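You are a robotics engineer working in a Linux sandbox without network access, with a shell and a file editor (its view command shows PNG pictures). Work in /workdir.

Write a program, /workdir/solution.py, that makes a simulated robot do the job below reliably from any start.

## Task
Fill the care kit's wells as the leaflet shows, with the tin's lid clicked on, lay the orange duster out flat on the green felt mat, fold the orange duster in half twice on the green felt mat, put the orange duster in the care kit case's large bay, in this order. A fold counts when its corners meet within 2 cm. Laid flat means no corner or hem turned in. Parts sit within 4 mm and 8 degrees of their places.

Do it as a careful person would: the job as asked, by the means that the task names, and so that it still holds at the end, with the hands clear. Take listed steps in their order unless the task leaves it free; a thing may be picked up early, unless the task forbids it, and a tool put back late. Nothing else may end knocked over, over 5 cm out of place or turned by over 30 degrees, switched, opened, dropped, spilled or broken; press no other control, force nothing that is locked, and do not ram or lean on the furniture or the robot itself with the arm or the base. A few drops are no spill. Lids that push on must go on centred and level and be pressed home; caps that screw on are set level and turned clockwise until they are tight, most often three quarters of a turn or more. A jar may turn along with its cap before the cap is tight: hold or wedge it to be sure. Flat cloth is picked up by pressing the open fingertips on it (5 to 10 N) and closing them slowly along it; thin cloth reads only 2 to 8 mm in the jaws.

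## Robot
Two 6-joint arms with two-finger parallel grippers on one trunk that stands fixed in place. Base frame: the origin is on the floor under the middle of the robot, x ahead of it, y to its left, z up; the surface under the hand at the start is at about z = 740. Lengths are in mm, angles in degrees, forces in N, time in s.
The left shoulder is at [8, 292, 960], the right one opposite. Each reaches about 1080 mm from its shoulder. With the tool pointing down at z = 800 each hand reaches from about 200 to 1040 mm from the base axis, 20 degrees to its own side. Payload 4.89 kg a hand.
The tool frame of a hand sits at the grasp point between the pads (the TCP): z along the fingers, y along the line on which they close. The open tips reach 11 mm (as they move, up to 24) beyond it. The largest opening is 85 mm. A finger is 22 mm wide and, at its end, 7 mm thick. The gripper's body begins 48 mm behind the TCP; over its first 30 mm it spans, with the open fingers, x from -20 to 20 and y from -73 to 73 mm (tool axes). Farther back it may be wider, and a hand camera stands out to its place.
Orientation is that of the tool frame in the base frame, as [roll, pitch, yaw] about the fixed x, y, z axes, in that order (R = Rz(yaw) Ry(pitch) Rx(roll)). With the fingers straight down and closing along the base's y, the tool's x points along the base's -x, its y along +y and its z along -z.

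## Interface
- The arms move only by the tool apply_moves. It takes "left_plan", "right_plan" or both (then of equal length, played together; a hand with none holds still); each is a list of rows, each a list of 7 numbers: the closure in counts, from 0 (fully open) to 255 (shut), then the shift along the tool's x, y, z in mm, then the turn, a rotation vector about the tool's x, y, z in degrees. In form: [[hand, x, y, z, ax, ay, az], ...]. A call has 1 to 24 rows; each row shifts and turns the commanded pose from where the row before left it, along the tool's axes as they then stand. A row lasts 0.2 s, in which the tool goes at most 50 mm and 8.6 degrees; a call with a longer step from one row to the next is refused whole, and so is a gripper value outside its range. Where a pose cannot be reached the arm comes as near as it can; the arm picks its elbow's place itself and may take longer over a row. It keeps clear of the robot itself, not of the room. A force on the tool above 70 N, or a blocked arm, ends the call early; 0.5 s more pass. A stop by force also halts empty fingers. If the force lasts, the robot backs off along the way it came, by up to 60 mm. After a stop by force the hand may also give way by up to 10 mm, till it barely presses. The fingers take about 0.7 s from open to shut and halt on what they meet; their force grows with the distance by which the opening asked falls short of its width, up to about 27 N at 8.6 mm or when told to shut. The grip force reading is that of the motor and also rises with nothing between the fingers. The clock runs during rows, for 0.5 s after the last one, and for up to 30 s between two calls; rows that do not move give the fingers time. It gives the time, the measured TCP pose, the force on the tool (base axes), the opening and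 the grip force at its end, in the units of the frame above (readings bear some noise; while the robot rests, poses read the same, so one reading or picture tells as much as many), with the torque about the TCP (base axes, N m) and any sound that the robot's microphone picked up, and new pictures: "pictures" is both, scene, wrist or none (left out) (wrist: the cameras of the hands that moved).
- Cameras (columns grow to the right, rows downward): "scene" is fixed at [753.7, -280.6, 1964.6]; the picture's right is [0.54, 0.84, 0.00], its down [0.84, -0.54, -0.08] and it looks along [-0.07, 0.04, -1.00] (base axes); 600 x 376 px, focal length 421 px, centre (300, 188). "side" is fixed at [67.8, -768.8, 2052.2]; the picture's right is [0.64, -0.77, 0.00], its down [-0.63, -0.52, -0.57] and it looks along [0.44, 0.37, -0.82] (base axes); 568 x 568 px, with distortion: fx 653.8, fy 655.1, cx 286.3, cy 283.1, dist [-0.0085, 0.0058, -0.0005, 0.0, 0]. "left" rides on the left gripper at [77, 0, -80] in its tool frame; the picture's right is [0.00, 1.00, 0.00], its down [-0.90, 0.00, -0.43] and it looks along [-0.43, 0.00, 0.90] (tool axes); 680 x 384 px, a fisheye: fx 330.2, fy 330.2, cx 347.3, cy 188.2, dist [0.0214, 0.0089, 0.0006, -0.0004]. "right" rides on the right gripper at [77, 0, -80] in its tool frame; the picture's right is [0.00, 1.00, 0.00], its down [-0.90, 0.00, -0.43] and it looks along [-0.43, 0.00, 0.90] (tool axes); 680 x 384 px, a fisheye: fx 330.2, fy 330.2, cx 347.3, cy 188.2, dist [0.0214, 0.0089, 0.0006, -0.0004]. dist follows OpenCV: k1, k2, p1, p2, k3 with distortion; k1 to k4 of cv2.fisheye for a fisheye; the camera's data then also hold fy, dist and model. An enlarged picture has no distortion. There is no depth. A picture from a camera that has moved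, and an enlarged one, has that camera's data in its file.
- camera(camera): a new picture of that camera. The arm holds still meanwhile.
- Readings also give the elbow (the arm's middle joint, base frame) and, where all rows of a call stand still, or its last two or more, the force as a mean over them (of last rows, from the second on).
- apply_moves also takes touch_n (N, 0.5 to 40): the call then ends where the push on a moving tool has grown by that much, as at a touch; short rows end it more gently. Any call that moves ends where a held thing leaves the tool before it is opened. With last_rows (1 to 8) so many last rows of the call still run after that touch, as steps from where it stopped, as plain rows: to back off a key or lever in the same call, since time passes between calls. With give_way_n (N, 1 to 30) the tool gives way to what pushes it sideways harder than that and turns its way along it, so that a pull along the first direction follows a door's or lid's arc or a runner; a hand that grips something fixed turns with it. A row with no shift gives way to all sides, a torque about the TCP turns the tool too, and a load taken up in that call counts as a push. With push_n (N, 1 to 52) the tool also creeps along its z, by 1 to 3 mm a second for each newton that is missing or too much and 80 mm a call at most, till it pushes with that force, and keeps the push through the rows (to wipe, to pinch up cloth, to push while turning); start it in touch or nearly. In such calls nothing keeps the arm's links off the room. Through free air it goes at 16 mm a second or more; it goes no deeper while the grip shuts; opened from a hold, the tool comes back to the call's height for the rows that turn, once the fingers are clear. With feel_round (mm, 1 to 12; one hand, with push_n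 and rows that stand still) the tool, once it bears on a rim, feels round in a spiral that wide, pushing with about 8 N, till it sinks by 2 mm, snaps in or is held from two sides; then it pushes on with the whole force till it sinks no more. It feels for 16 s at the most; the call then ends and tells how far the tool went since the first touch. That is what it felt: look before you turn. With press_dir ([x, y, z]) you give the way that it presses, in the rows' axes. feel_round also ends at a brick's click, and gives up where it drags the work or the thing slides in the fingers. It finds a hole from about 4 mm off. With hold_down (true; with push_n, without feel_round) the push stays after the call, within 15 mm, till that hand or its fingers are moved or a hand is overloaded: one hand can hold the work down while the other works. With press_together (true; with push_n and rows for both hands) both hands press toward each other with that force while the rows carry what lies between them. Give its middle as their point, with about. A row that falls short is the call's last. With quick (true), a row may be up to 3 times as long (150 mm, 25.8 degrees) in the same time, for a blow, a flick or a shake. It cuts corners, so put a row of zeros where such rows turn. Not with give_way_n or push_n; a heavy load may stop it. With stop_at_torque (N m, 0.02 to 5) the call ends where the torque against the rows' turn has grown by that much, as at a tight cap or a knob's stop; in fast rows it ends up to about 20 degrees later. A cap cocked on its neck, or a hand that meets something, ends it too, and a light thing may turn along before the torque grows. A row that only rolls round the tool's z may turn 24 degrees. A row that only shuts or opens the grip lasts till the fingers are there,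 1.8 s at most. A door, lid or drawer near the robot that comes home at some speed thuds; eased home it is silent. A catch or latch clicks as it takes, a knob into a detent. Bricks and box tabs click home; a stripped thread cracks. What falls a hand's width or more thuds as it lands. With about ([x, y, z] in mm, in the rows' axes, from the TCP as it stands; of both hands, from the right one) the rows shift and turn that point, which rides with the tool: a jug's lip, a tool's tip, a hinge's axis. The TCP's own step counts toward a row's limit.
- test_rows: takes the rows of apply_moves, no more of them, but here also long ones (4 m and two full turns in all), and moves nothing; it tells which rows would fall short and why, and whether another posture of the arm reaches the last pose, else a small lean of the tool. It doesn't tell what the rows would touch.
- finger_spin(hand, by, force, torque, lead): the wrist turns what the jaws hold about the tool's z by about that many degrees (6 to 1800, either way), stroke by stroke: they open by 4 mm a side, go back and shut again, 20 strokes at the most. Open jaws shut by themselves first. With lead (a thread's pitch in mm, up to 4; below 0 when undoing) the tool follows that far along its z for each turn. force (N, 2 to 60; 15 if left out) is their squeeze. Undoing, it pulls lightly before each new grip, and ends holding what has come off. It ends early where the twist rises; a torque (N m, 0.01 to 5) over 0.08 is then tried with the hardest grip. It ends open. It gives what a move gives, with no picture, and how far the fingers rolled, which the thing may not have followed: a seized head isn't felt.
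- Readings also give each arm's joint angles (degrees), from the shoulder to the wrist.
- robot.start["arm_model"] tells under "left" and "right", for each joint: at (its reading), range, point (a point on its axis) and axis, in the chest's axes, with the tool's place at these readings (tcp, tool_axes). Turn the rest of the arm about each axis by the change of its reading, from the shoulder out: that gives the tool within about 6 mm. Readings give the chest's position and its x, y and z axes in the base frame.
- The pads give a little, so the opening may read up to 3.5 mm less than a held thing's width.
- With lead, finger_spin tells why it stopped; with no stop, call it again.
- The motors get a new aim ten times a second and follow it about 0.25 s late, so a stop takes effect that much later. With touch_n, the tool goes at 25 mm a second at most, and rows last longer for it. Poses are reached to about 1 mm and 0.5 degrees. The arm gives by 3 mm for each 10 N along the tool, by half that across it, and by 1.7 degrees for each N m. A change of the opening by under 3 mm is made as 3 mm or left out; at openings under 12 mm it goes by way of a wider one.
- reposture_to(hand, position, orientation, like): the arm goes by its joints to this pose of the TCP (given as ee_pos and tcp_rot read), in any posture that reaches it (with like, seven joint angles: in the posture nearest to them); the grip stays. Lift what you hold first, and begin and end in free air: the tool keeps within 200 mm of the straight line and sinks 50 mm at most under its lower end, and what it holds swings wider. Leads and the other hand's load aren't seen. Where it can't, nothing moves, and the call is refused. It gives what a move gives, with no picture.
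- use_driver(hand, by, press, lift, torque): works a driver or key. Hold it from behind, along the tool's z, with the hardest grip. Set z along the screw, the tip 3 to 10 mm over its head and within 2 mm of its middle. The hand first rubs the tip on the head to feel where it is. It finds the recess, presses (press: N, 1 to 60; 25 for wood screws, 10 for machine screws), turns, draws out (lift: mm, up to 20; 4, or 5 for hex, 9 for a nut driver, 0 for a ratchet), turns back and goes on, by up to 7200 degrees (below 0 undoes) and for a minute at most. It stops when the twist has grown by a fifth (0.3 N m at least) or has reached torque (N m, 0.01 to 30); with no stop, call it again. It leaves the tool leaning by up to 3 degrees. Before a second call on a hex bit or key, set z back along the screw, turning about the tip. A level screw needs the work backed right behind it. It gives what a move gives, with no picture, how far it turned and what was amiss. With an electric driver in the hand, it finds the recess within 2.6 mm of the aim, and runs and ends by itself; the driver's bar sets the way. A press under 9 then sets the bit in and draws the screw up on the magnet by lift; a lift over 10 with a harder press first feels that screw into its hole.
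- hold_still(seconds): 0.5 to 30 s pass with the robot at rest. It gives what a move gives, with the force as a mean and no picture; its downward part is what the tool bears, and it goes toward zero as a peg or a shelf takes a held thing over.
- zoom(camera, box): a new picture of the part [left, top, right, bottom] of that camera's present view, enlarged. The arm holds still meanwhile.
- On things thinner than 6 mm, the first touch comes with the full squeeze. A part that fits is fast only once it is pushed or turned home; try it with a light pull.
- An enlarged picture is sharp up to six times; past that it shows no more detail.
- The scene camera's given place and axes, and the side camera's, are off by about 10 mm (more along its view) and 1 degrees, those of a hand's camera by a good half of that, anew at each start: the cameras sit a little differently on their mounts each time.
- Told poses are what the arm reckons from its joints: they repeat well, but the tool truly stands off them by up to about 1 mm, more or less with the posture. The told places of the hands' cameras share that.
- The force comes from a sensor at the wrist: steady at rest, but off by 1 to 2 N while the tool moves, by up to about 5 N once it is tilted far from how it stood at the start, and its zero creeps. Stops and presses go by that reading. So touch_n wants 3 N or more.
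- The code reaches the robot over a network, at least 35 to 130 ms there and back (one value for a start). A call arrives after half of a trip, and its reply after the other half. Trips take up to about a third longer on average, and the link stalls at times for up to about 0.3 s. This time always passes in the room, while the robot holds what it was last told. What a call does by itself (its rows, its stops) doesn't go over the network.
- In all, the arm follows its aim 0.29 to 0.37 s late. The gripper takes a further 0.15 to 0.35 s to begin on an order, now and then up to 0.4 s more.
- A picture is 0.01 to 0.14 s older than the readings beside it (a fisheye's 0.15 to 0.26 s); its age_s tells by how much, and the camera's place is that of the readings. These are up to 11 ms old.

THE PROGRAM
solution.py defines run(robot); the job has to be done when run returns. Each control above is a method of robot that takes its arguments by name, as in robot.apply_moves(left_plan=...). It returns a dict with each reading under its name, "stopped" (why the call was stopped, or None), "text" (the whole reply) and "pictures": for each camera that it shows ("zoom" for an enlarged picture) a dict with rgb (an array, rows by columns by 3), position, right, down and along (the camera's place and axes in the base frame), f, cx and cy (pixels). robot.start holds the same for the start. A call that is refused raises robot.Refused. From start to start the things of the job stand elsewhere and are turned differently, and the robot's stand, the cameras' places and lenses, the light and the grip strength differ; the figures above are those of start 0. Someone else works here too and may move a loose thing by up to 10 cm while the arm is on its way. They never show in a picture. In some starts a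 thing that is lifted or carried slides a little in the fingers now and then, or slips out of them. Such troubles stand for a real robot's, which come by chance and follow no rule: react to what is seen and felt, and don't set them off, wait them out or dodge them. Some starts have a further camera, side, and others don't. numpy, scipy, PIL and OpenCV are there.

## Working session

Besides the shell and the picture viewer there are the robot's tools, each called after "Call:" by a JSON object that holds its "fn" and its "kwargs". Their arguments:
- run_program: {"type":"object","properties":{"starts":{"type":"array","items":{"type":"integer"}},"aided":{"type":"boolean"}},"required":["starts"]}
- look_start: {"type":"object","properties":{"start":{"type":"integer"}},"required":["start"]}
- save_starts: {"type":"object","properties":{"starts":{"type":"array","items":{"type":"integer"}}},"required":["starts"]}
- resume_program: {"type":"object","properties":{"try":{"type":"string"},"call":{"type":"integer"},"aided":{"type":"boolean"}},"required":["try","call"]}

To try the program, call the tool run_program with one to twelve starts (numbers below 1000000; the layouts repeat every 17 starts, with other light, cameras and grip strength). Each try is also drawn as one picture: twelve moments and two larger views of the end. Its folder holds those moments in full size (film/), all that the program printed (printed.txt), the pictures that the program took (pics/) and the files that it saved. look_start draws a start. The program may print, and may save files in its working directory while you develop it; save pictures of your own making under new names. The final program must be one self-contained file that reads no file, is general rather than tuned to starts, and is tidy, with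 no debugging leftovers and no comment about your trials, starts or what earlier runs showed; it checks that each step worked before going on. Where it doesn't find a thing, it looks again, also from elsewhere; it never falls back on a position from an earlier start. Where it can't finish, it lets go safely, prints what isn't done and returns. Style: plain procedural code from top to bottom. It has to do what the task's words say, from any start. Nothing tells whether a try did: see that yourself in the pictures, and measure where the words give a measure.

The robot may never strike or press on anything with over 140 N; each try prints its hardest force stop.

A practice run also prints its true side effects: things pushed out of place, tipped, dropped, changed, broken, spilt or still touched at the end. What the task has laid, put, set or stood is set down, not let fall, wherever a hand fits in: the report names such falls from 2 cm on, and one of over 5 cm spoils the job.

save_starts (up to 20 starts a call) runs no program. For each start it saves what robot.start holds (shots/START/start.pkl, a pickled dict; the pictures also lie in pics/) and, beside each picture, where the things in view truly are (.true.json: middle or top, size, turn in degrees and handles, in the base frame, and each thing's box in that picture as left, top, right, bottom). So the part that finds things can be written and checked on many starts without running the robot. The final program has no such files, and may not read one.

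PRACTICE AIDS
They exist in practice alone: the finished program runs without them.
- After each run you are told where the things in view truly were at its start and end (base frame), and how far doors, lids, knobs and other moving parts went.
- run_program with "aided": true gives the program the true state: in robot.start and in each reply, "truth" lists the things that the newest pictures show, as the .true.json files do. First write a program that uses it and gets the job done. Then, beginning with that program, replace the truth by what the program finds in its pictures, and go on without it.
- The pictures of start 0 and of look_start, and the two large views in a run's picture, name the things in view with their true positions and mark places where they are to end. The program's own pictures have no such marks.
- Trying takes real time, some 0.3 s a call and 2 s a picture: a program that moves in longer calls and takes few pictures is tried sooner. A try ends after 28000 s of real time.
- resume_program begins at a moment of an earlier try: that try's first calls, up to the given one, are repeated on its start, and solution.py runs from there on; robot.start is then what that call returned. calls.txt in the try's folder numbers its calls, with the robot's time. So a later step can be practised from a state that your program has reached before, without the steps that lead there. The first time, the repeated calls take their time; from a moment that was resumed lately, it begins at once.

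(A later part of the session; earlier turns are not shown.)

Call:
{"fn": "run_program", "kwargs": {"starts": [0,1,7,10,13,15,16,2,3,6,5], "aided": true}}

```text
start 0: the program ran to its end; ended at 333 s after 186 calls; force stops 0; side effects: none; picture: runs/047_start0/film.png
truly, at the start (base frame, mm): care kit case middle [669.0, -566.0, 753.0], turned -158.0 degrees; beeswax tin middle [591.0, 77.0, 755.0], turned -142.0 degrees; buffing brush middle [717.0, 266.0, 755.0], turned 78.0 degrees; leather oil bottle middle [770.0, 163.0, 778.0], turned 174.0 degrees; leather dye bottle middle [726.0, 36.0, 774.0], turned 170.0 degrees; wool dauber middle [523.0, 41.0, 766.0], turned -99.0 degrees; edge slicker middle [587.0, 217.0, 754.0], turned 8.0 degrees; suede eraser middle [699.0, 134.0, 757.0], turned -40.0 degrees; beeswax tin lid middle [600.0, 359.0, 744.0], turned -20.0 degrees; orange duster middle [583.0, -67.0, 758.0], its own corners [[502.0, 25.0, 749.0], [565.0, -72.0, 744.0], [556.0, -124.0, 743.0], [638.0, 12.0, 742.0]], 27% lying open; green felt mat top [720.0, -180.0, 742.0], turned -90.0 degrees; care kit case's large bay top [698.0, -639.0, 746.0], turned -158.0 degrees; kit leaflet middle [909.0, 240.0, 873.0], turned -90.0 degrees
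truly, at the end (base frame, mm): care kit case middle [669.0, -566.0, 753.0], turned -158.0 degrees; beeswax tin middle [591.0, 77.0, 755.0], turned -142.0 degrees; buffing brush middle [717.0, 266.0, 755.0], turned 78.0 degrees; leather oil bottle middle [770.0, 163.0, 778.0], turned 174.0 degrees; leather dye bottle middle [799.0, 40.0, 774.0], turned -171.0 degrees; wool dauber middle [523.0, 41.0, 766.0], turned -99.0 degrees; edge slicker middle [587.0, 217.0, 754.0], turned 8.0 degrees; suede eraser middle [699.0, 134.0, 757.0], turned -40.0 degrees; beeswax tin lid middle [600.0, 359.0, 744.0], turned -20.0 degrees; orange duster middle [676.0, -129.0, 743.0], its own corners [[541.0, -266.0, 743.0], [539.0, 7.0, 742.0], [813.0, 7.0, 744.0], [816.0, -261.0, 745.0]], 100% lying open; green felt mat top [720.0, -180.0, 742.0], turned -90.0 degrees; care kit case's large bay top [698.0, -639.0, 746.0], turned -158.0 degrees

start 1: the program ran to its end; ended at 503 s after 261 calls; force stops 2, the hardest at 70 N; side effects: none; picture: runs/047_start1/film.png
truly, at the start (base frame, mm): care kit case middle [504.0, -375.0, 753.0], turned -80.0 degrees; beeswax tin middle [352.0, 307.0, 755.0], turned 73.0 degrees; buffing brush middle [552.0, 398.0, 755.0], turned 89.0 degrees; leather oil bottle middle [423.0, 470.0, 778.0], turned 130.0 degrees; leather dye bottle middle [456.0, 396.0, 774.0], turned 175.0 degrees; wool dauber middle [551.0, 510.0, 766.0], turned 27.0 degrees; edge slicker middle [428.0, 300.0, 754.0], turned -105.0 degrees; suede eraser middle [517.0, 286.0, 757.0], turned -114.0 degrees; beeswax tin lid middle [389.0, 397.0, 744.0], turned -103.0 degrees; orange duster middle [450.0, 80.0, 762.0], its own corners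 [[369.0, 92.0, 751.0], [445.0, 73.0, 742.0], [427.0, 10.0, 743.0], [480.0, 162.0, 743.0]], 22% lying open; green felt mat top [520.0, 20.0, 742.0], turned -90.0 degrees; care kit case's large bay top [581.0, -361.0, 746.0], turned -80.0 degrees; kit leaflet middle [709.0, 440.0, 873.0], turned -90.0 degrees
truly, at the end (base frame, mm): care kit case middle [504.0, -375.0, 753.0], turned -80.0 degrees; beeswax tin middle [352.0, 307.0, 755.0], turned 73.0 degrees; buffing brush middle [552.0, 398.0, 755.0], turned 89.0 degrees; leather oil bottle middle [423.0, 470.0, 778.0], turned 130.0 degrees; leather dye bottle middle [456.0, 396.0, 774.0], turned 175.0 degrees; wool dauber middle [551.0, 510.0, 766.0], turned 27.0 degrees; edge slicker middle [428.0, 300.0, 754.0], turned -105.0 degrees; suede eraser middle [517.0, 286.0, 757.0], turned -114.0 degrees; beeswax tin lid middle [389.0, 397.0, 744.0], turned -103.0 degrees; orange duster middle [480.0, 41.0, 743.0], its own corners [[648.0, -53.0, 743.0], [576.0, 208.0, 742.0], [311.0, 134.0, 741.0], [385.0, -126.0, 745.0]], 99% lying open; green felt mat top [520.0, 20.0, 742.0], turned -90.0 degrees; care kit case's large bay top [581.0, -361.0, 746.0], turned -80.0 degrees

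start 7: the program ran to its end; ended at 421 s after 201 calls; force stops 0; side effects: none; picture: runs/047_start7/film.png
truly, at the start (base frame, mm): care kit case middle [873.0, -459.0, 753.0], turned -56.0 degrees; beeswax tin middle [855.0, 333.0, 755.0], turned -39.0 degrees; buffing brush middle [642.0, 441.0, 755.0], turned 74.0 degrees; leather oil bottle middle [829.0, 223.0, 778.0], turned 40.0 degrees; leather dye bottle middle [736.0, 230.0, 774.0], turned 35.0 degrees; wool dauber middle [752.0, 136.0, 766.0], turned 29.0 degrees; edge slicker middle [736.0, 422.0, 754.0], turned -33.0 degrees; suede eraser middle [686.0, 307.0, 757.0], turned -82.0 degrees; beeswax tin lid middle [842.0, 144.0, 744.0], turned 59.0 degrees; orange duster middle [746.0, 65.0, 762.0], its own corners [[712.0, 165.0, 746.0], [741.0, 62.0, 742.0], [703.0, -4.0, 743.0], [739.0, 162.0, 789.0]], 25% lying open; green felt mat top [820.0, -80.0, 742.0], turned -90.0 degrees; care kit case's large bay top [938.0, -415.0, 746.0], turned -56.0 degrees; kit leaflet middle [1009.0, 340.0, 873.0], turned -90.0 degrees
truly, at the end (base frame, mm): care kit case middle [873.0, -459.0, 753.0], turned -56.0 degrees; beeswax tin middle [855.0, 333.0, 755.0], turned -39.0 degrees; buffing brush middle [642.0, 441.0, 755.0], turned 74.0 degrees; leather oil bottle middle [829.0, 223.0, 778.0], turned 40.0 degrees; leather dye bottle middle [736.0, 230.0, 774.0], turned 35.0 degrees; wool dauber middle [720.0, 130.0, 753.0], turned 50.0 degrees; edge slicker middle [736.0, 422.0, 754.0], turned -33.0 degrees; suede eraser middle [686.0, 307.0, 757.0], turned -82.0 degrees; beeswax tin lid middle [842.0, 144.0, 744.0], turned 59.0 degrees; orange duster middle [783.0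, -56.0, 744.0], its own corners [[669.0, 103.0, 744.0], [629.0, -167.0, 752.0], [899.0, -213.0, 743.0], [938.0, 57.0, 743.0]], 99% lying open; green felt mat top [820.0, -80.0, 742.0], turned -90.0 degrees; care kit case's large bay top [938.0, -415.0, 746.0], turned -56.0 degrees

start 10: the program ran to its end; ended at 181 s after 89 calls; force stops 0; side effects: none; picture: runs/047_start10/film.png
truly, at the start (base frame, mm): care kit case middle [774.0, -441.0, 754.0], turned -133.0 degrees; beeswax tin middle [638.0, 117.0, 755.0], turned -140.0 degrees; buffing brush middle [638.0, 256.0, 755.0], turned -159.0 degrees; leather oil bottle middle [751.0, 167.0, 778.0], turned -119.0 degrees; leather dye bottle middle [588.0, 321.0, 774.0], turned 49.0 degrees; wool dauber middle [782.0, 95.0, 766.0], turned 107.0 degrees; edge slicker middle [774.0, 376.0, 754.0], turned 168.0 degrees; suede eraser middle [781.0, 250.0, 757.0], turned -100.0 degrees; beeswax tin lid middle [663.0, 368.0, 744.0], turned 63.0 degrees; orange duster middle [706.0, -17.0, 761.0], its own corners [[618.0, 4.0, 760.0], [690.0, -18.0, 743.0], [696.0, -79.0, 743.0], [722.0, 78.0, 741.0]], 25% lying open; green felt mat top [770.0, -130.0, 742.0], turned -90.0 degrees; care kit case's large bay top [831.0, -494.0, 747.0], turned -133.0 degrees
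truly, at the end (base frame, mm): care kit case middle [774.0, -441.0, 754.0], turned -133.0 degrees; beeswax tin middle [638.0, 117.0, 755.0], turned -140.0 degrees; buffing brush middle [638.0, 256.0, 755.0], turned -159.0 degrees; leather oil bottle middle [751.0, 167.0, 778.0], turned -119.0 degrees; leather dye bottle middle [588.0, 321.0, 774.0], turned 49.0 degrees; wool dauber middle [782.0, 95.0, 766.0], turned 107.0 degrees; edge slicker middle [774.0, 376.0, 754.0], turned 168.0 degrees; suede eraser middle [781.0, 250.0, 757.0], turned -100.0 degrees; beeswax tin lid middle [663.0, 368.0, 744.0], turned 63.0 degrees; orange duster middle [706.0, -135.0, 745.0], its own corners [[792.0, -10.0, 748.0], [805.0, -24.0, 743.0], [725.0, -256.0, 786.0], [733.0, -254.0, 776.0]], 49% lying open; green felt mat top [770.0, -130.0, 742.0], turned -90.0 degrees; care kit case's large bay top [831.0, -494.0, 747.0], turned -133.0 degrees

start 13: the program ran to its end; ended at 513 s after 250 calls; force stops 0; side effects: none; picture: runs/047_start13/film.png
truly, at the start (base frame, mm): care kit case middle [843.0, -383.0, 754.0], turned 20.0 degrees; beeswax tin middle [727.0, 279.0, 755.0], turned 151.0 degrees; buffing brush middle [857.0, 396.0, 755.0], turned 149.0 degrees; leather oil bottle middle [690.0, 203.0, 778.0], turned -13.0 degrees; leather dye bottle middle [815.0, 241.0, 774.0], turned 90.0 degrees; wool dauber middle [790.0, 185.0, 766.0], turned -78.0 degrees; edge slicker middle [906.0, 493.0, 754.0], turned -60.0 degrees; suede eraser middle [814.0, 291.0, 757.0], turned 92.0 degrees; beeswax tin lid middle [898.0, 227.0, 744.0], turned 34.0 degrees; orange duster middle [783.0, 46.0, 762.0], its own corners [[700.0, 33.0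, 757.0], [771.0, 43.0, 743.0], [772.0, -19.0, 752.0], [765.0, 151.0, 743.0]], 27% lying open; green felt mat top [870.0, -30.0, 742.0], turned -90.0 degrees; care kit case's large bay top [815.0, -309.0, 748.0], turned 20.0 degrees
truly, at the end (base frame, mm): care kit case middle [843.0, -383.0, 754.0], turned 20.0 degrees; beeswax tin middle [727.0, 279.0, 755.0], turned 151.0 degrees; buffing brush middle [857.0, 396.0, 755.0], turned 149.0 degrees; leather oil bottle middle [690.0, 203.0, 778.0], turned -13.0 degrees; leather dye bottle middle [815.0, 241.0, 774.0], turned 90.0 degrees; wool dauber middle [790.0, 185.0, 766.0], turned -78.0 degrees; edge slicker middle [906.0, 493.0, 754.0], turned -60.0 degrees; suede eraser middle [814.0, 291.0, 757.0], turned 92.0 degrees; beeswax tin lid middle [898.0, 227.0, 744.0], turned 34.0 degrees; orange duster middle [812.0, 10.0, 744.0], its own corners [[675.0, -124.0, 743.0], [949.0, -126.0, 745.0], [952.0, 146.0, 743.0], [680.0, 143.0, 742.0]], 98% lying open; green felt mat top [870.0, -30.0, 742.0], turned -90.0 degrees; care kit case's large bay top [815.0, -309.0, 748.0], turned 20.0 degrees

start 15: the program ran to its end; ended at 373 s after 181 calls; force stops 0; side effects: none; picture: runs/047_start15/film.png
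truly, at the start (base frame, mm): care kit case middle [698.0, -498.0, 753.0], turned 117.0 degrees; beeswax tin middle [508.0, 172.0, 755.0], turned -174.0 degrees; buffing brush middle [660.0, 405.0, 755.0], turned 83.0 degrees; leather oil bottle middle [520.0, 404.0, 778.0], turned -174.0 degrees; leather dye bottle middle [614.0, 195.0, 774.0], turned 48.0 degrees; wool dauber middle [530.0, 262.0, 766.0], turned 85.0 degrees; edge slicker middle [603.0, 313.0, 754.0], turned 149.0 degrees; suede eraser middle [699.0, 251.0, 757.0], turned -108.0 degrees; beeswax tin lid middle [516.0, 339.0, 744.0], turned 100.0 degrees; orange duster middle [606.0, 31.0, 761.0], its own corners [[530.0, 92.0, 761.0], [591.0, 42.0, 745.0], [572.0, -38.0, 747.0], [675.0, 114.0, 745.0]], 29% lying open; green felt mat top [670.0, -80.0, 742.0], turned -90.0 degrees; care kit case's large bay top [628.0, -534.0, 746.0], turned 117.0 degrees; kit leaflet middle [859.0, 340.0, 873.0], turned -90.0 degrees
truly, at the end (base frame, mm): care kit case middle [698.0, -498.0, 753.0], turned 117.0 degrees; beeswax tin middle [508.0, 172.0, 755.0], turned -174.0 degrees; buffing brush middle [660.0, 405.0, 755.0], turned 83.0 degrees; leather oil bottle middle [520.0, 404.0, 778.0], turned -174.0 degrees; leather dye bottle middle [614.0, 195.0, 774.0], turned 48.0 degrees; wool dauber middle [530.0, 262.0, 766.0], turned 85.0 degrees; edge slicker middle [603.0, 313.0, 754.0], turned 149.0 degrees; suede eraser middle [699.0, 251.0, 757.0], turned -108.0 degrees; beeswax tin lid middle [516.0, 339.0, 744.0], turned 100.0 degrees; orange duster middle [603.0, -91.0, 745.0], its own corners [[706.0, 24.0, 743.0], [620.0, -228.0, 748.0], [614.0, -241.0, 743.0], [705.0, 15.0, 743.0]], 50%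 lying open; green felt mat top [670.0, -80.0, 742.0], turned -90.0 degrees; care kit case's large bay top [628.0, -534.0, 746.0], turned 117.0 degrees

start 16: the program ran to its end; ended at 381 s after 189 calls; force stops 0; side effects: none; picture: runs/047_start16/film.png
truly, at the start (base frame, mm): care kit case middle [715.0, -436.0, 754.0], turned -79.0 degrees; beeswax tin middle [549.0, 55.0, 755.0], turned 4.0 degrees; buffing brush middle [745.0, 121.0, 755.0], turned 77.0 degrees; leather oil bottle middle [682.0, 360.0, 778.0], turned 82.0 degrees; leather dye bottle middle [552.0, 231.0, 774.0], turned 37.0 degrees; wool dauber middle [649.0, 291.0, 766.0], turned -104.0 degrees; edge slicker middle [679.0, 217.0, 754.0], turned -165.0 degrees; suede eraser middle [580.0, 288.0, 757.0], turned 73.0 degrees; beeswax tin lid middle [675.0, 134.0, 744.0], turned -95.0 degrees; orange duster middle [620.0, -73.0, 761.0], its own corners [[534.0, -46.0, 756.0], [600.0, -82.0, 743.0], [592.0, -131.0, 743.0], [677.0, 17.0, 741.0]], 25% lying open; green felt mat top [720.0, -180.0, 742.0], turned -90.0 degrees; care kit case's large bay top [791.0, -421.0, 747.0], turned -79.0 degrees; kit leaflet middle [909.0, 240.0, 873.0], turned -90.0 degrees
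truly, at the end (base frame, mm): care kit case middle [715.0, -436.0, 754.0], turned -79.0 degrees; beeswax tin middle [549.0, 55.0, 755.0], turned 4.0 degrees; buffing brush middle [745.0, 121.0, 755.0], turned 77.0 degrees; leather oil bottle middle [682.0, 360.0, 778.0], turned 82.0 degrees; leather dye bottle middle [552.0, 231.0, 774.0], turned 37.0 degrees; wool dauber middle [649.0, 291.0, 766.0], turned -104.0 degrees; edge slicker middle [679.0, 217.0, 754.0], turned -165.0 degrees; suede eraser middle [580.0, 288.0, 757.0], turned 73.0 degrees; beeswax tin lid middle [675.0, 134.0, 744.0], turned -95.0 degrees; orange duster middle [649.0, -137.0, 753.0], its own corners [[726.0, -181.0, 749.0], [730.0, -178.0, 752.0], [730.0, -186.0, 744.0], [660.0, -192.0, 742.0]], 25% lying open; green felt mat top [720.0, -180.0, 742.0], turned -90.0 degrees; care kit case's large bay top [791.0, -421.0, 747.0], turned -79.0 degrees

start 2: the program ran to its end; ended at 473 s after 233 calls; force stops 0; side effects: none; picture: runs/047_start2/film.png
truly, at the start (base frame, mm): care kit case middle [733.0, -458.0, 753.0], turned 100.0 degrees; beeswax tin middle [724.0, 96.0, 755.0], turned -99.0 degrees; buffing brush middle [666.0, 419.0, 755.0], turned -101.0 degrees; leather oil bottle middle [575.0, 79.0, 778.0], turned 21.0 degrees; leather dye bottle middle [731.0, 216.0, 774.0], turned 112.0 degrees; wool dauber middle [668.0, 167.0, 766.0], turned -107.0 degrees; edge slicker middle [546.0, 371.0, 754.0], turned 119.0 degrees; suede eraser middle [636.0, 263.0, 757.0], turned 163.0 degrees; beeswax tin lid middle [580.0, 184.0, 744.0], turned -143.0 degrees; orange duster middle [633.0, 24.0, 759.0], its own corners [[569.0, 42.0, 743.0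], [619.0, 11.0, 744.0], [628.0, -45.0, 748.0], [617.0, 138.0, 741.0]], 27% lying open; green felt mat top [720.0, -130.0, 742.0], turned -90.0 degrees; care kit case's large bay top [656.0, -471.0, 746.0], turned 100.0 degrees
truly, at the end (base frame, mm): care kit case middle [733.0, -458.0, 753.0], turned 100.0 degrees; beeswax tin middle [724.0, 96.0, 755.0], turned -99.0 degrees; buffing brush middle [666.0, 419.0, 755.0], turned -101.0 degrees; leather oil bottle middle [575.0, 79.0, 778.0], turned 21.0 degrees; leather dye bottle middle [731.0, 216.0, 774.0], turned 112.0 degrees; wool dauber middle [668.0, 167.0, 766.0], turned -107.0 degrees; edge slicker middle [546.0, 371.0, 754.0], turned 119.0 degrees; suede eraser middle [636.0, 263.0, 757.0], turned 163.0 degrees; beeswax tin lid middle [580.0, 184.0, 744.0], turned -143.0 degrees; orange duster middle [656.0, -83.0, 747.0], its own corners [[524.0, 4.0, 742.0], [553.0, -183.0, 743.0], [813.0, -126.0, 743.0], [707.0, 51.0, 743.0]], 73% lying open; green felt mat top [720.0, -130.0, 742.0], turned -90.0 degrees; care kit case's large bay top [656.0, -471.0, 746.0], turned 100.0 degrees

start 3: the program ran to its end; ended at 444 s after 224 calls; force stops 0; side effects: none; picture: runs/047_start3/film.png
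truly, at the start (base frame, mm): care kit case middle [646.0, -544.0, 754.0], turned 16.0 degrees; beeswax tin middle [658.0, 13.0, 755.0], turned -8.0 degrees; buffing brush middle [577.0, 24.0, 755.0], turned 91.0 degrees; leather oil bottle middle [771.0, -34.0, 779.0], turned -157.0 degrees; leather dye bottle middle [634.0, 81.0, 774.0], turned -137.0 degrees; wool dauber middle [722.0, 191.0, 766.0], turned -114.0 degrees; edge slicker middle [613.0, 166.0, 754.0], turned -76.0 degrees; suede eraser middle [765.0, 95.0, 757.0], turned 144.0 degrees; beeswax tin lid middle [546.0, 164.0, 744.0], turned 87.0 degrees; orange duster middle [558.0, -110.0, 758.0], its own corners [[488.0, -125.0, 733.0], [541.0, -124.0, 745.0], [661.0, -198.0, 743.0], [548.0, -18.0, 741.0]], 33% lying open; green felt mat top [720.0, -230.0, 742.0], turned -90.0 degrees; care kit case's large bay top [625.0, -469.0, 748.0], turned 16.0 degrees; kit leaflet middle [909.0, 190.0, 873.0], turned -90.0 degrees
truly, at the end (base frame, mm): care kit case middle [646.0, -544.0, 754.0], turned 16.0 degrees; beeswax tin middle [658.0, 13.0, 755.0], turned -8.0 degrees; buffing brush middle [577.0, 24.0, 755.0], turned 91.0 degrees; leather oil bottle middle [812.0, -33.0, 779.0], turned -131.0 degrees; leather dye bottle middle [634.0, 81.0, 774.0], turned -137.0 degrees; wool dauber middle [722.0, 191.0, 766.0], turned -114.0 degrees; edge slicker middle [613.0, 166.0, 754.0], turned -76.0 degrees; suede eraser middle [765.0, 95.0, 757.0], turned 144.0 degrees; beeswax tin lid middle [546.0, 164.0, 744.0], turned 87.0 degrees; orange duster middle [656.0, -238.0, 746.0], its own corners [[757.0, -123.0, 743.0], [676.0, -369.0, 783.0], [672.0, -377.0, 779.0], [730.0, -118.0, 743.0]],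 49% lying open; green felt mat top [720.0, -230.0, 742.0], turned -90.0 degrees; care kit case's large bay top [625.0, -469.0, 748.0], turned 16.0 degrees

start 6: the program ran to its end; ended at 481 s after 241 calls; force stops 0; side effects: none; picture: runs/047_start6/film.png
truly, at the start (base frame, mm): care kit case middle [666.0, -409.0, 753.0], turned 151.0 degrees; beeswax tin middle [493.0, 214.0, 755.0], turned -152.0 degrees; buffing brush middle [574.0, 486.0, 755.0], turned -136.0 degrees; leather oil bottle middle [526.0, 390.0, 778.0], turned 140.0 degrees; leather dye bottle middle [719.0, 200.0, 774.0], turned -83.0 degrees; wool dauber middle [680.0, 492.0, 766.0], turned 30.0 degrees; edge slicker middle [624.0, 395.0, 754.0], turned 4.0 degrees; suede eraser middle [689.0, 282.0, 757.0], turned 60.0 degrees; beeswax tin lid middle [616.0, 201.0, 744.0], turned 155.0 degrees; orange duster middle [554.0, 57.0, 760.0], its own corners [[465.0, 90.0, 750.0], [535.0, 50.0, 743.0], [570.0, -26.0, 755.0], [595.0, 135.0, 743.0]], 28% lying open; green felt mat top [670.0, -30.0, 742.0], turned -90.0 degrees; care kit case's large bay top [629.0, -478.0, 746.0], turned 151.0 degrees; kit leaflet middle [857.0, 382.0, 873.0], turned -90.0 degrees
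truly, at the end (base frame, mm): care kit case middle [666.0, -409.0, 753.0], turned 151.0 degrees; beeswax tin middle [493.0, 214.0, 755.0], turned -152.0 degrees; buffing brush middle [574.0, 486.0, 755.0], turned -136.0 degrees; leather oil bottle middle [526.0, 390.0, 778.0], turned 140.0 degrees; leather dye bottle middle [719.0, 200.0, 774.0], turned -83.0 degrees; wool dauber middle [680.0, 492.0, 766.0], turned 30.0 degrees; edge slicker middle [624.0, 395.0, 754.0], turned 4.0 degrees; suede eraser middle [689.0, 282.0, 757.0], turned 60.0 degrees; beeswax tin lid middle [616.0, 201.0, 744.0], turned 155.0 degrees; orange duster middle [642.0, -464.0, 762.0], its own corners [[643.0, -527.0, 746.0], [618.0, -513.0, 752.0], [685.0, -412.0, 763.0], [664.0, -553.0, 749.0]], 22% lying open; green felt mat top [670.0, -30.0, 742.0], turned -90.0 degrees; care kit case's large bay top [629.0, -478.0, 746.0], turned 151.0 degrees; kit leaflet middle [857.0, 382.0, 873.0], turned -90.0 degrees

start 5: the program ran to its end; ended at 293 s after 155 calls; force stops 0; side effects: none; picture: runs/047_start5/film.png
truly, at the start (base frame, mm): care kit case middle [744.0, -432.0, 754.0], turned 19.0 degrees; beeswax tin middle [772.0, 137.0, 755.0], turned 94.0 degrees; buffing brush middle [687.0, 210.0, 755.0], turned 113.0 degrees; leather oil bottle middle [591.0, 199.0, 778.0], turned -74.0 degrees; leather dye bottle middle [591.0, 264.0, 774.0], turned 108.0 degrees; wool dauber middle [571.0, 109.0, 766.0], turned -55.0 degrees; edge slicker middle [732.0, 395.0, 754.0], turned -39.0 degrees; suede eraser middle [651.0, 390.0, 757.0], turned -154.0 degrees; beeswax tin lid middle [675.0, 305.0, 744.0], turned 31.0 degrees; orange duster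 middle [658.0, 90.0, 761.0], its own corners [[591.0, 152.0, 751.0], [649.0, 93.0, 743.0], [612.0, 53.0, 764.0], [707.0, 175.0, 741.0]], 25% lying open; green felt mat top [770.0, -80.0, 742.0], turned -90.0 degrees; care kit case's large bay top [718.0, -359.0, 748.0], turned 19.0 degrees; kit leaflet middle [949.0, 342.0, 873.0], turned -89.0 degrees
truly, at the end (base frame, mm): care kit case middle [744.0, -432.0, 754.0], turned 19.0 degrees; beeswax tin middle [772.0, 137.0, 755.0], turned 94.0 degrees; buffing brush middle [687.0, 210.0, 755.0], turned 113.0 degrees; leather oil bottle middle [591.0, 199.0, 778.0], turned -74.0 degrees; leather dye bottle middle [591.0, 264.0, 774.0], turned 108.0 degrees; wool dauber middle [571.0, 109.0, 766.0], turned -56.0 degrees; edge slicker middle [732.0, 395.0, 754.0], turned -39.0 degrees; suede eraser middle [651.0, 390.0, 757.0], turned -154.0 degrees; beeswax tin lid middle [675.0, 305.0, 744.0], turned 31.0 degrees; orange duster middle [698.0, -86.0, 746.0], its own corners [[717.0, -234.0, 743.0], [720.0, -228.0, 743.0], [792.0, 30.0, 743.0], [788.0, 25.0, 744.0]], 47% lying open; green felt mat top [770.0, -80.0, 742.0], turned -90.0 degrees; care kit case's large bay top [718.0, -359.0, 748.0], turned 19.0 degrees
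```

```bash
cd /workdir/runs; for s in 0 1 7 13 2; do echo "== $s"; grep -v "cloth\|down\|gathered\|case" 047_start$s/log.txt | cut -d'|' -f1 | cut -c1-110 | sed 's/^\[[0-9]*\/[0-9]* /[/' | tr '\n' ';'; echo; done
```

```text
== 0
wall 03:02:18;[#32] flat? 0.25 [192.5 181.8 204.1   0. ] 40.86 ;[#32] hem -1.14 ;[#32] corner right 0.38 ;[#46] flat? 0.28 [356.7 170.4 171.   80.1] 57.27 ;[#46] hem -0.38 ;[#46] corner right 0.46 ;[#60] flat? 0.26 [300.   99.5 138.2 143.5] 32.37 ;[#60] hem -0.12 ;[#60] corner right 0.76 ;[#74] flat? 0.61 [192.7 238.4 229.8 204.8] 19.84 ;[#74] hem -0.14 ;[#79] SHORT left [46.4 13.8 34.1] [-1.3  1.8 -6.2] 0.63  ;[#81] stretch -73.44 -1.0 202.48 213.71 ;[#86] ahead 15280 ;[#93] flat? 0.62 [256.8 188.4 169.7 245.1] 16.56 ;[#93] hem 0.59 ;[#100] stretch 17.2 -1.0 162.53 168.1 ;[#105] ahead 33680 ;[#116] slid [132.5   0.    0. ] [-2.8 -0.7  5.6] [-3.6  0.7  5.3] [ 65.2 181.   25.3] [ 72.4 -42.1  25;[#121] flat? 0.9 [214.3 274.1 265.1 276.3] 10.53 ;[#121] hem 1.53 ;[#122] SHORT left [-159.1   -6.3  179.4] [  9.9  38.4 143.9] 0.76  ;[#128] flat? 0.9 [214.7 274.1 264.3 275.1] 9.67 ;[#128] hem 0.55 ;[#135] stretch 3.8 -1.0 228.06 226.1 ;[#140] ahead 37664 ;[#151] slid [132.5   0.    0. ] [-2.5  0.   3.9] [-2.6  0.5  3.6] [ 69.  163.7  25.5] [ 71.4 -60.3  2;[#156] flat? 1.03 [275.4 270.9 273.1 275.7] 8.18 ;[#157] SHORT left [-146.5   -6.9  176.6] [  8.9  56.1 136.6] 0.3  ;[#162] flat? 1.03 [277.  275.6 270.5 272.9] 8.66 ;[#163] SHORT left [-145.6   -5.7  178.1] [  9.8  57.2 138.1] 0.1  ;[#168] flat? 1.02 [275.6 275.  270.4 271.1] 7.99 ;[#169] SHORT left [-146.1   -5.   177.2] [ 10.3  56.8 137.2] 0.47  ;[#174] flat? 1.02 [275.9 272.4 269.9 272.3] 6.9 ;[#175] SHORT left [-145.8   -6.3  177.2] [  9.7  56.6 137.2] 0.22  ;[#180] flat? 1.02 [276.2 273.2 270.9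 272.9] 6.61 ;[#181] SHORT left [-145.5   -6.6  177.3] [ 10.   56.3 137.3] 0.32  ;UNFINISHED the duster doesn't come to lie flat;wall 03:22:38;
== 1
wall 03:03:40;[#32] flat? 0.22 [146.7  66.9 143.1 173.9] 15.72 ;[#32] hem -0.94 ;[#32] corner left 0.52 ;[#46] flat? 0.27 [155.6  89.7 230.5 127.5] 16.94 ;[#46] hem -0.04 ;[#46] corner left 0.55 ;[#60] flat? 0.58 [267.6 162.2 216.2 194.4] 18.25 ;[#60] hem 0.4 ;[#68] stretch 80.17 -1.0 203.48 238.3 ;[#73] ahead 26096 ;[#80] flat? 0.77 [218.4 239.9 268.1 226.6] 17.15 ;[#80] hem 0.69 ;[#87] stretch 2.52 -1.0 239.71 251.1 ;[#92] ahead 29920 ;[#99] flat? 0.87 [268.  237.6 275.2 229. ] 6.76 ;[#99] hem 0.92 ;[#106] stretch 2.2 -1.0 242.96 244.0 ;[#111] ahead 32960 ;[#122] slid [143.   0.   0.] [-3.5  0.1  2.7] [0.5 0.2 0.7] [ 28.4 152.   24.4] [ 35.9 -76.4  25.8] ;[#127] flat? 0.98 [273.6 272.  270.2 255.7] 17.74 ;[#127] hem 0.61 ;[#134] stretch -73.44 -1.0 212.24 213.9 ;[#139] ahead 28160 ;[#142] SHORT left [-150.4  143.4   97.6] [-1.   1.6 -6.1] 0.5  ;[#146] flat? 0.84 [275.9 228.8 270.4 221. ] 8.75 ;[#146] hem 1.28 ;[#153] stretch 0.76 -1.0 242.42 242.9 ;[#158] ahead 28368 ;[#165] flat? 0.88 [275.2 243.2 273.4 227.5] 5.62 ;[#165] hem 1.58 ;[#173] stretch 92.71 1.0 218.66 218.52 ;[#178] ahead 27808 ;[#181] SHORT left [-151.1  145.3   97.6] [-1.3  2.2 -8.2] 0.42  ;[#185] flat? 0.75 [224.9 229.5 212.3 246.4] 22.72 ;[#185] hem 1.33 ;[#192] stretch -1.26 -1.0 204.35 216.9 ;[#197] ahead 28528 ;[#204] flat? 0.78 [237.3 247.4 233.7 233.8] 11.51 ;[#204] hem 0.33 ;[#212] stretch 86.73 1.0 210.28 213.1 ;[#217] ahead 25872 ;[#224] flat? 0.83 [232.3 233.1 279.4 242.9] 17.6 ;[#224] hem 1.0 ;[#231] stretch 1.65 -1.0 245.98 246.2 ;[#236] ahead 32848 ;[#247] slid [138.7   0.    0. ] [-2.4  0.1  2.9] [0.9 0.1 1. ] [ 50.2 135.6  24.5] [ 45.7 -83.5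  25.6;[#252] flat? 0.98 [268.8 272.4 267.  267.7] 19.98 ;[#256] slid [54.6 30.5 -0. ] [-3.4 -2.   6.1] [-2.6 -1.5  4.2] [ 33.2 162.2  25.7] [102.1 -49.5  25.5;UNFINISHED the duster doesn't come to lie flat;wall 03:36:51;
== 7
wall 03:02:19;[#32] flat? 0.28 [ 67.2 218.  170.9 168.4] 34.43 ;[#32] hem -0.95 ;[#32] corner right 0.68 ;[#46] flat? 0.26 [250.6 108.5 179.5  85.4] 30.11 ;[#46] hem -1.21 ;[#46] corner right 0.2 ;[#60] flat? 0.23 [261.7  68.5 259.6  72.5] 22.78 ;[#60] hem -0.17 ;[#60] corner right 0.48 ;[#74] flat? 0.26 [310.8  62.7 226.3  99.1] 23.37 ;[#74] hem -0.58 ;[#74] corner right 0.28 ;[#82] SHORT right [ 64.9 -28.6  36.7] [-0.1  1.4  8.7] 0.22  ;[#84] SHORT right [ 65.6 -29.8  97.9] [ -0.    0.1 -12.7] 0.0  ;[#88] flat? 0.21 [166.6  96.9 183.  114.2] 26.73 ;[#88] hem -1.29 ;[#88] corner right 0.25 ;[#102] flat? 0.29 [187.9 177.4 219.6 217.1] 48.58 ;[#102] hem -0.13 ;[#102] corner right 0.73 ;[#113] flat? 0.29 [205.9 190.5 213.8 205.5] 60.38 ;[#113] hem -0.65 ;[#113] corner right 0.6 ;[#127] flat? 0.39 [ 88.7 231.7 882.2 643.4] 529.27 ;[#127] hem -0.29 ;[#134] stretch 60.78 -1.0 218.6 239.1 ;[#139] ahead 4752 ;[#146] flat? 0.47 [279.5 188.7 288.1  92.1] 27.89 ;[#146] hem 0.02 ;[#147] SHORT left [-115.2  206.    44.8] [3.2 0.1 9.3] 1.34  ;[#153] stretch 18.72 -1.0 243.58 264.23 ;[#158] ahead 36512 ;[#169] slid [113.2   0.    0. ] [-1.2  1.   1.5] [-2.9  0.2  8.1] [85.8 89.6 26.8] [  43.9 -126.9   2;[#174] flat? 1.02 [271.8 268.4 277.7 275.1] 5.36 ;[#178] slid [18.5 23.2 -0. ] [-1.4 -1.9  4.5] [-0.9 -0.9  1. ] [-133.7  156.2   24.9] [ 84.4 113.   2;[#183] flat? 1.03 [271.8 272.9 277.3 275.9] 6.14 ;[#187] slid [ 3.9  4.2 -0. ] [-1.2 -1.5  4.1] [-1.9 -1.5  3.2] [-128.8  160.1   25. ] [ 86.7 112.2  2;[#192] flat? 1.04 [274.2 273.4 276.2 276.5] 5.89 ;[#196] slid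 [ 2.   1.1 -0. ] [-2.2  0.2  4.2] [-1.7 -0.7  5. ] [ 91.1 113.7  26.5] [  56.2 -106.    2;UNFINISHED the duster doesn't come to lie flat;wall 03:29:22;
== 13
wall 03:02:20;[#32] flat? 0.26 [154.4 164.3 107.2 142. ] 38.32 ;[#32] hem -0.71 ;[#32] corner right 0.51 ;[#46] flat? 0.36 [237.2 307.2  12.4 212.6] 21.46 ;[#46] hem -0.08 ;[#53] stretch -6.42 1.0 151.71 156.3 ;[#58] ahead 18112 ;[#65] flat? 0.39 [105.1 131.  344.2 232.5] 21.81 ;[#65] hem -0.91 ;[#65] corner right 0.18 ;[#79] flat? 0.32 [181.   87.9 406.2 208.5] 86.28 ;[#79] hem -0.11 ;[#86] stretch 36.78 1.0 114.56 112.9 ;[#91] ahead 12256 ;[#98] flat? 0.28 [ 92.6 150.9 274.7 151.3] 44.72 ;[#98] hem -1.33 ;[#98] corner right 0.29 ;[#112] flat? 0.34 [178.3  67.3 354.2 214.2] 64.24 ;[#112] hem -0.24 ;[#119] stretch 56.12 -1.0 243.71 259.51 ;[#124] ahead 2160 ;[#131] flat? 0.38 [162.6 162.9 263.  169.5] 11.54 ;[#131] hem 0.39 ;[#138] stretch 32.24 -1.0 200.46 211.6 ;[#143] ahead 20832 ;[#150] flat? 0.63 [226.4 246.6 218.7 166.2] 30.93 ;[#150] hem 0.25 ;[#157] stretch 5.51 1.0 230.36 238.3 ;[#162] ahead 34544 ;[#173] slid [138.5   0.    0. ] [-5.8 -0.7  5.6] [-3.6  0.6  3.8] [ 81.8 107.4  26. ] [  42.5 -110.4 ;[#178] flat? 0.93 [269.2 277.1 268.8 231.9] 18.74 ;[#178] hem 1.54 ;[#185] stretch 16.66 -1.0 242.4 242.2 ;[#190] ahead 35584 ;[#201] slid [137.   0.   0.] [-2.3 -0.8  2.7] [-1.7  0.4 -0.2] [ 61.8 166.9  25.3] [ 67.2 -63.4  28.1;[#206] flat? 1.01 [271.3 270.9 272.2 271.1] 5.46 ;[#210] slid [ 32.  -26.9  -0. ] [-1.5 -0.5 -0.6] [-1.4  1.1  2.8] [ 84.4 134.2  27.5] [ 70.4 -88.5  2;[#215] flat? 0.97 [276.7 253.2 258.7 272.8] 8.85 ;[#215] hem 1.46 ;[#216] SHORT left [-154.6  -46.1  156.5] [ 3.2 20.4 46.7] 0.25  ;[#218] SHORT left [-154.7  -46.   171.2] [ -0.    0.  -55.4] 0.1  ;[#222] flat? 0.97 [277.5 254.2 259.8 272.6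] 8.15 ;[#222] hem 1.26 ;[#227] SHORT left [-97.6 153.4  30.6] [-1.2  1.3 -6.3] 0.57  ;[#229] stretch -5.01 1.0 240.51 243.2 ;[#234] ahead 36016 ;[#245] slid [128.   0.   0.] [-1.9 -0.9  0.5] [-3.6  0.7  4.5] [ 68.1 153.5  26.4] [ 68.  -76.   27.2;UNFINISHED the duster doesn't come to lie flat;wall 03:39:09;
== 2
wall 03:03:37;[#32] flat? 0.28 [208.7 186.8  53.8 159.6] 28.8 ;[#32] hem -0.94 ;[#32] corner right 0.36 ;[#46] flat? 0.28 [277.8  51.1 276.5 118.3] 43.84 ;[#46] hem -0.28 ;[#46] corner right 0.57 ;[#60] flat? 0.3 [ 41.7 202.4 188.8 205.2] 28.44 ;[#60] hem -0.66 ;[#60] corner right 0.57 ;[#74] flat? 0.33 [250.8  74.6 235.3 127.2] 31.6 ;[#74] hem -0.54 ;[#82] stretch 81.47 1.0 210.91 277.3 ;[#87] ahead 4080 ;[#94] flat? 0.3 [114.3 247.1 103.2 336.9] 46.59 ;[#94] hem 0.2 ;[#94] corner right 0.62 ;[#110] flat? 0.34 [212.9 186.6 305.4 136.9] 52.47 ;[#110] hem -0.1 ;[#117] stretch 53.55 -1.0 224.08 253.0 ;[#122] ahead 3152 ;[#129] flat? 0.34 [128.5 236.6  76.9 330.4] 43.83 ;[#129] hem -0.4 ;[#136] stretch -21.48 -1.0 169.73 169.4 ;[#141] ahead 14448 ;[#148] flat? 0.44 [178.3 146.6 273.7 201.9] 41.78 ;[#148] hem 0.7 ;[#156] stretch 81.99 -1.0 211.24 241.2 ;[#161] ahead 20512 ;[#168] flat? 0.75 [230.4 250.1 220.  237.5] 13.49 ;[#168] hem 0.95 ;[#175] stretch -0.38 -1.0 225.3 235.2 ;[#180] ahead 29536 ;[#187] flat? 0.8 [261.8 237.2 258.2 214.5] 17.9 ;[#187] hem 0.68 ;[#195] stretch -87.93 -1.0 203.83 217.51 ;[#200] ahead 17536 ;[#207] flat? 0.65 [232.3 220.4 194.  228.8] 13.1 ;[#207] hem 0.2 ;[#208] SHORT left [ 34.  126.  137.8] [ 0.6 -0.5 56.1] 0.12  ;[#214] flat? 0.65 [232.  220.3 194.4 227.1] 11.78 ;[#214] hem 0.19 ;[#221] stretch 3.4 1.0 207.76 214.8 ;[#226] ahead 23296 ;UNFINISHED the duster doesn't come to lie flat;wall 03:37:04;
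```

```bash
cd /workdir; cat dev/rows.py; python3 dev/rows.py pics/a.png 150 'd*top.png' runs/047_start{0,1,7,13,2}
```

```text
import sys,glob
from PIL import Image, ImageDraw
out,h,pat=sys.argv[1],int(sys.argv[2]),sys.argv[3]
rows=[]
for d in sys.argv[4:]:
    r=[]
    for f in sorted(sum([glob.glob(f'{d}/{p}') for p in pat.split(',')],[])):
        im=Image.open(f).convert('RGB'); im=im.resize((im.width*h//im.height,h),Image.LANCZOS)
        ImageDraw.Draw(im).text((3,3),d.split('/')[-1]+' '+f.split('/')[-1][:-4],fill=(255,0,255)); r.append(im)
    cur=[];w=0
    for im in r:
        if w+im.width>2040: rows.append(cur);cur=[];w=0
        cur.append(im);w+=im.width
    if cur: rows.append(cur)
M=Image.new('RGB',(max(sum(i.width for i in r) for r in rows),h*len(rows)))
for j,r in enumerate(rows):
    x=0
    for im in r: M.paste(im,(x,j*h)); x+=im.width
M.save(out)
```

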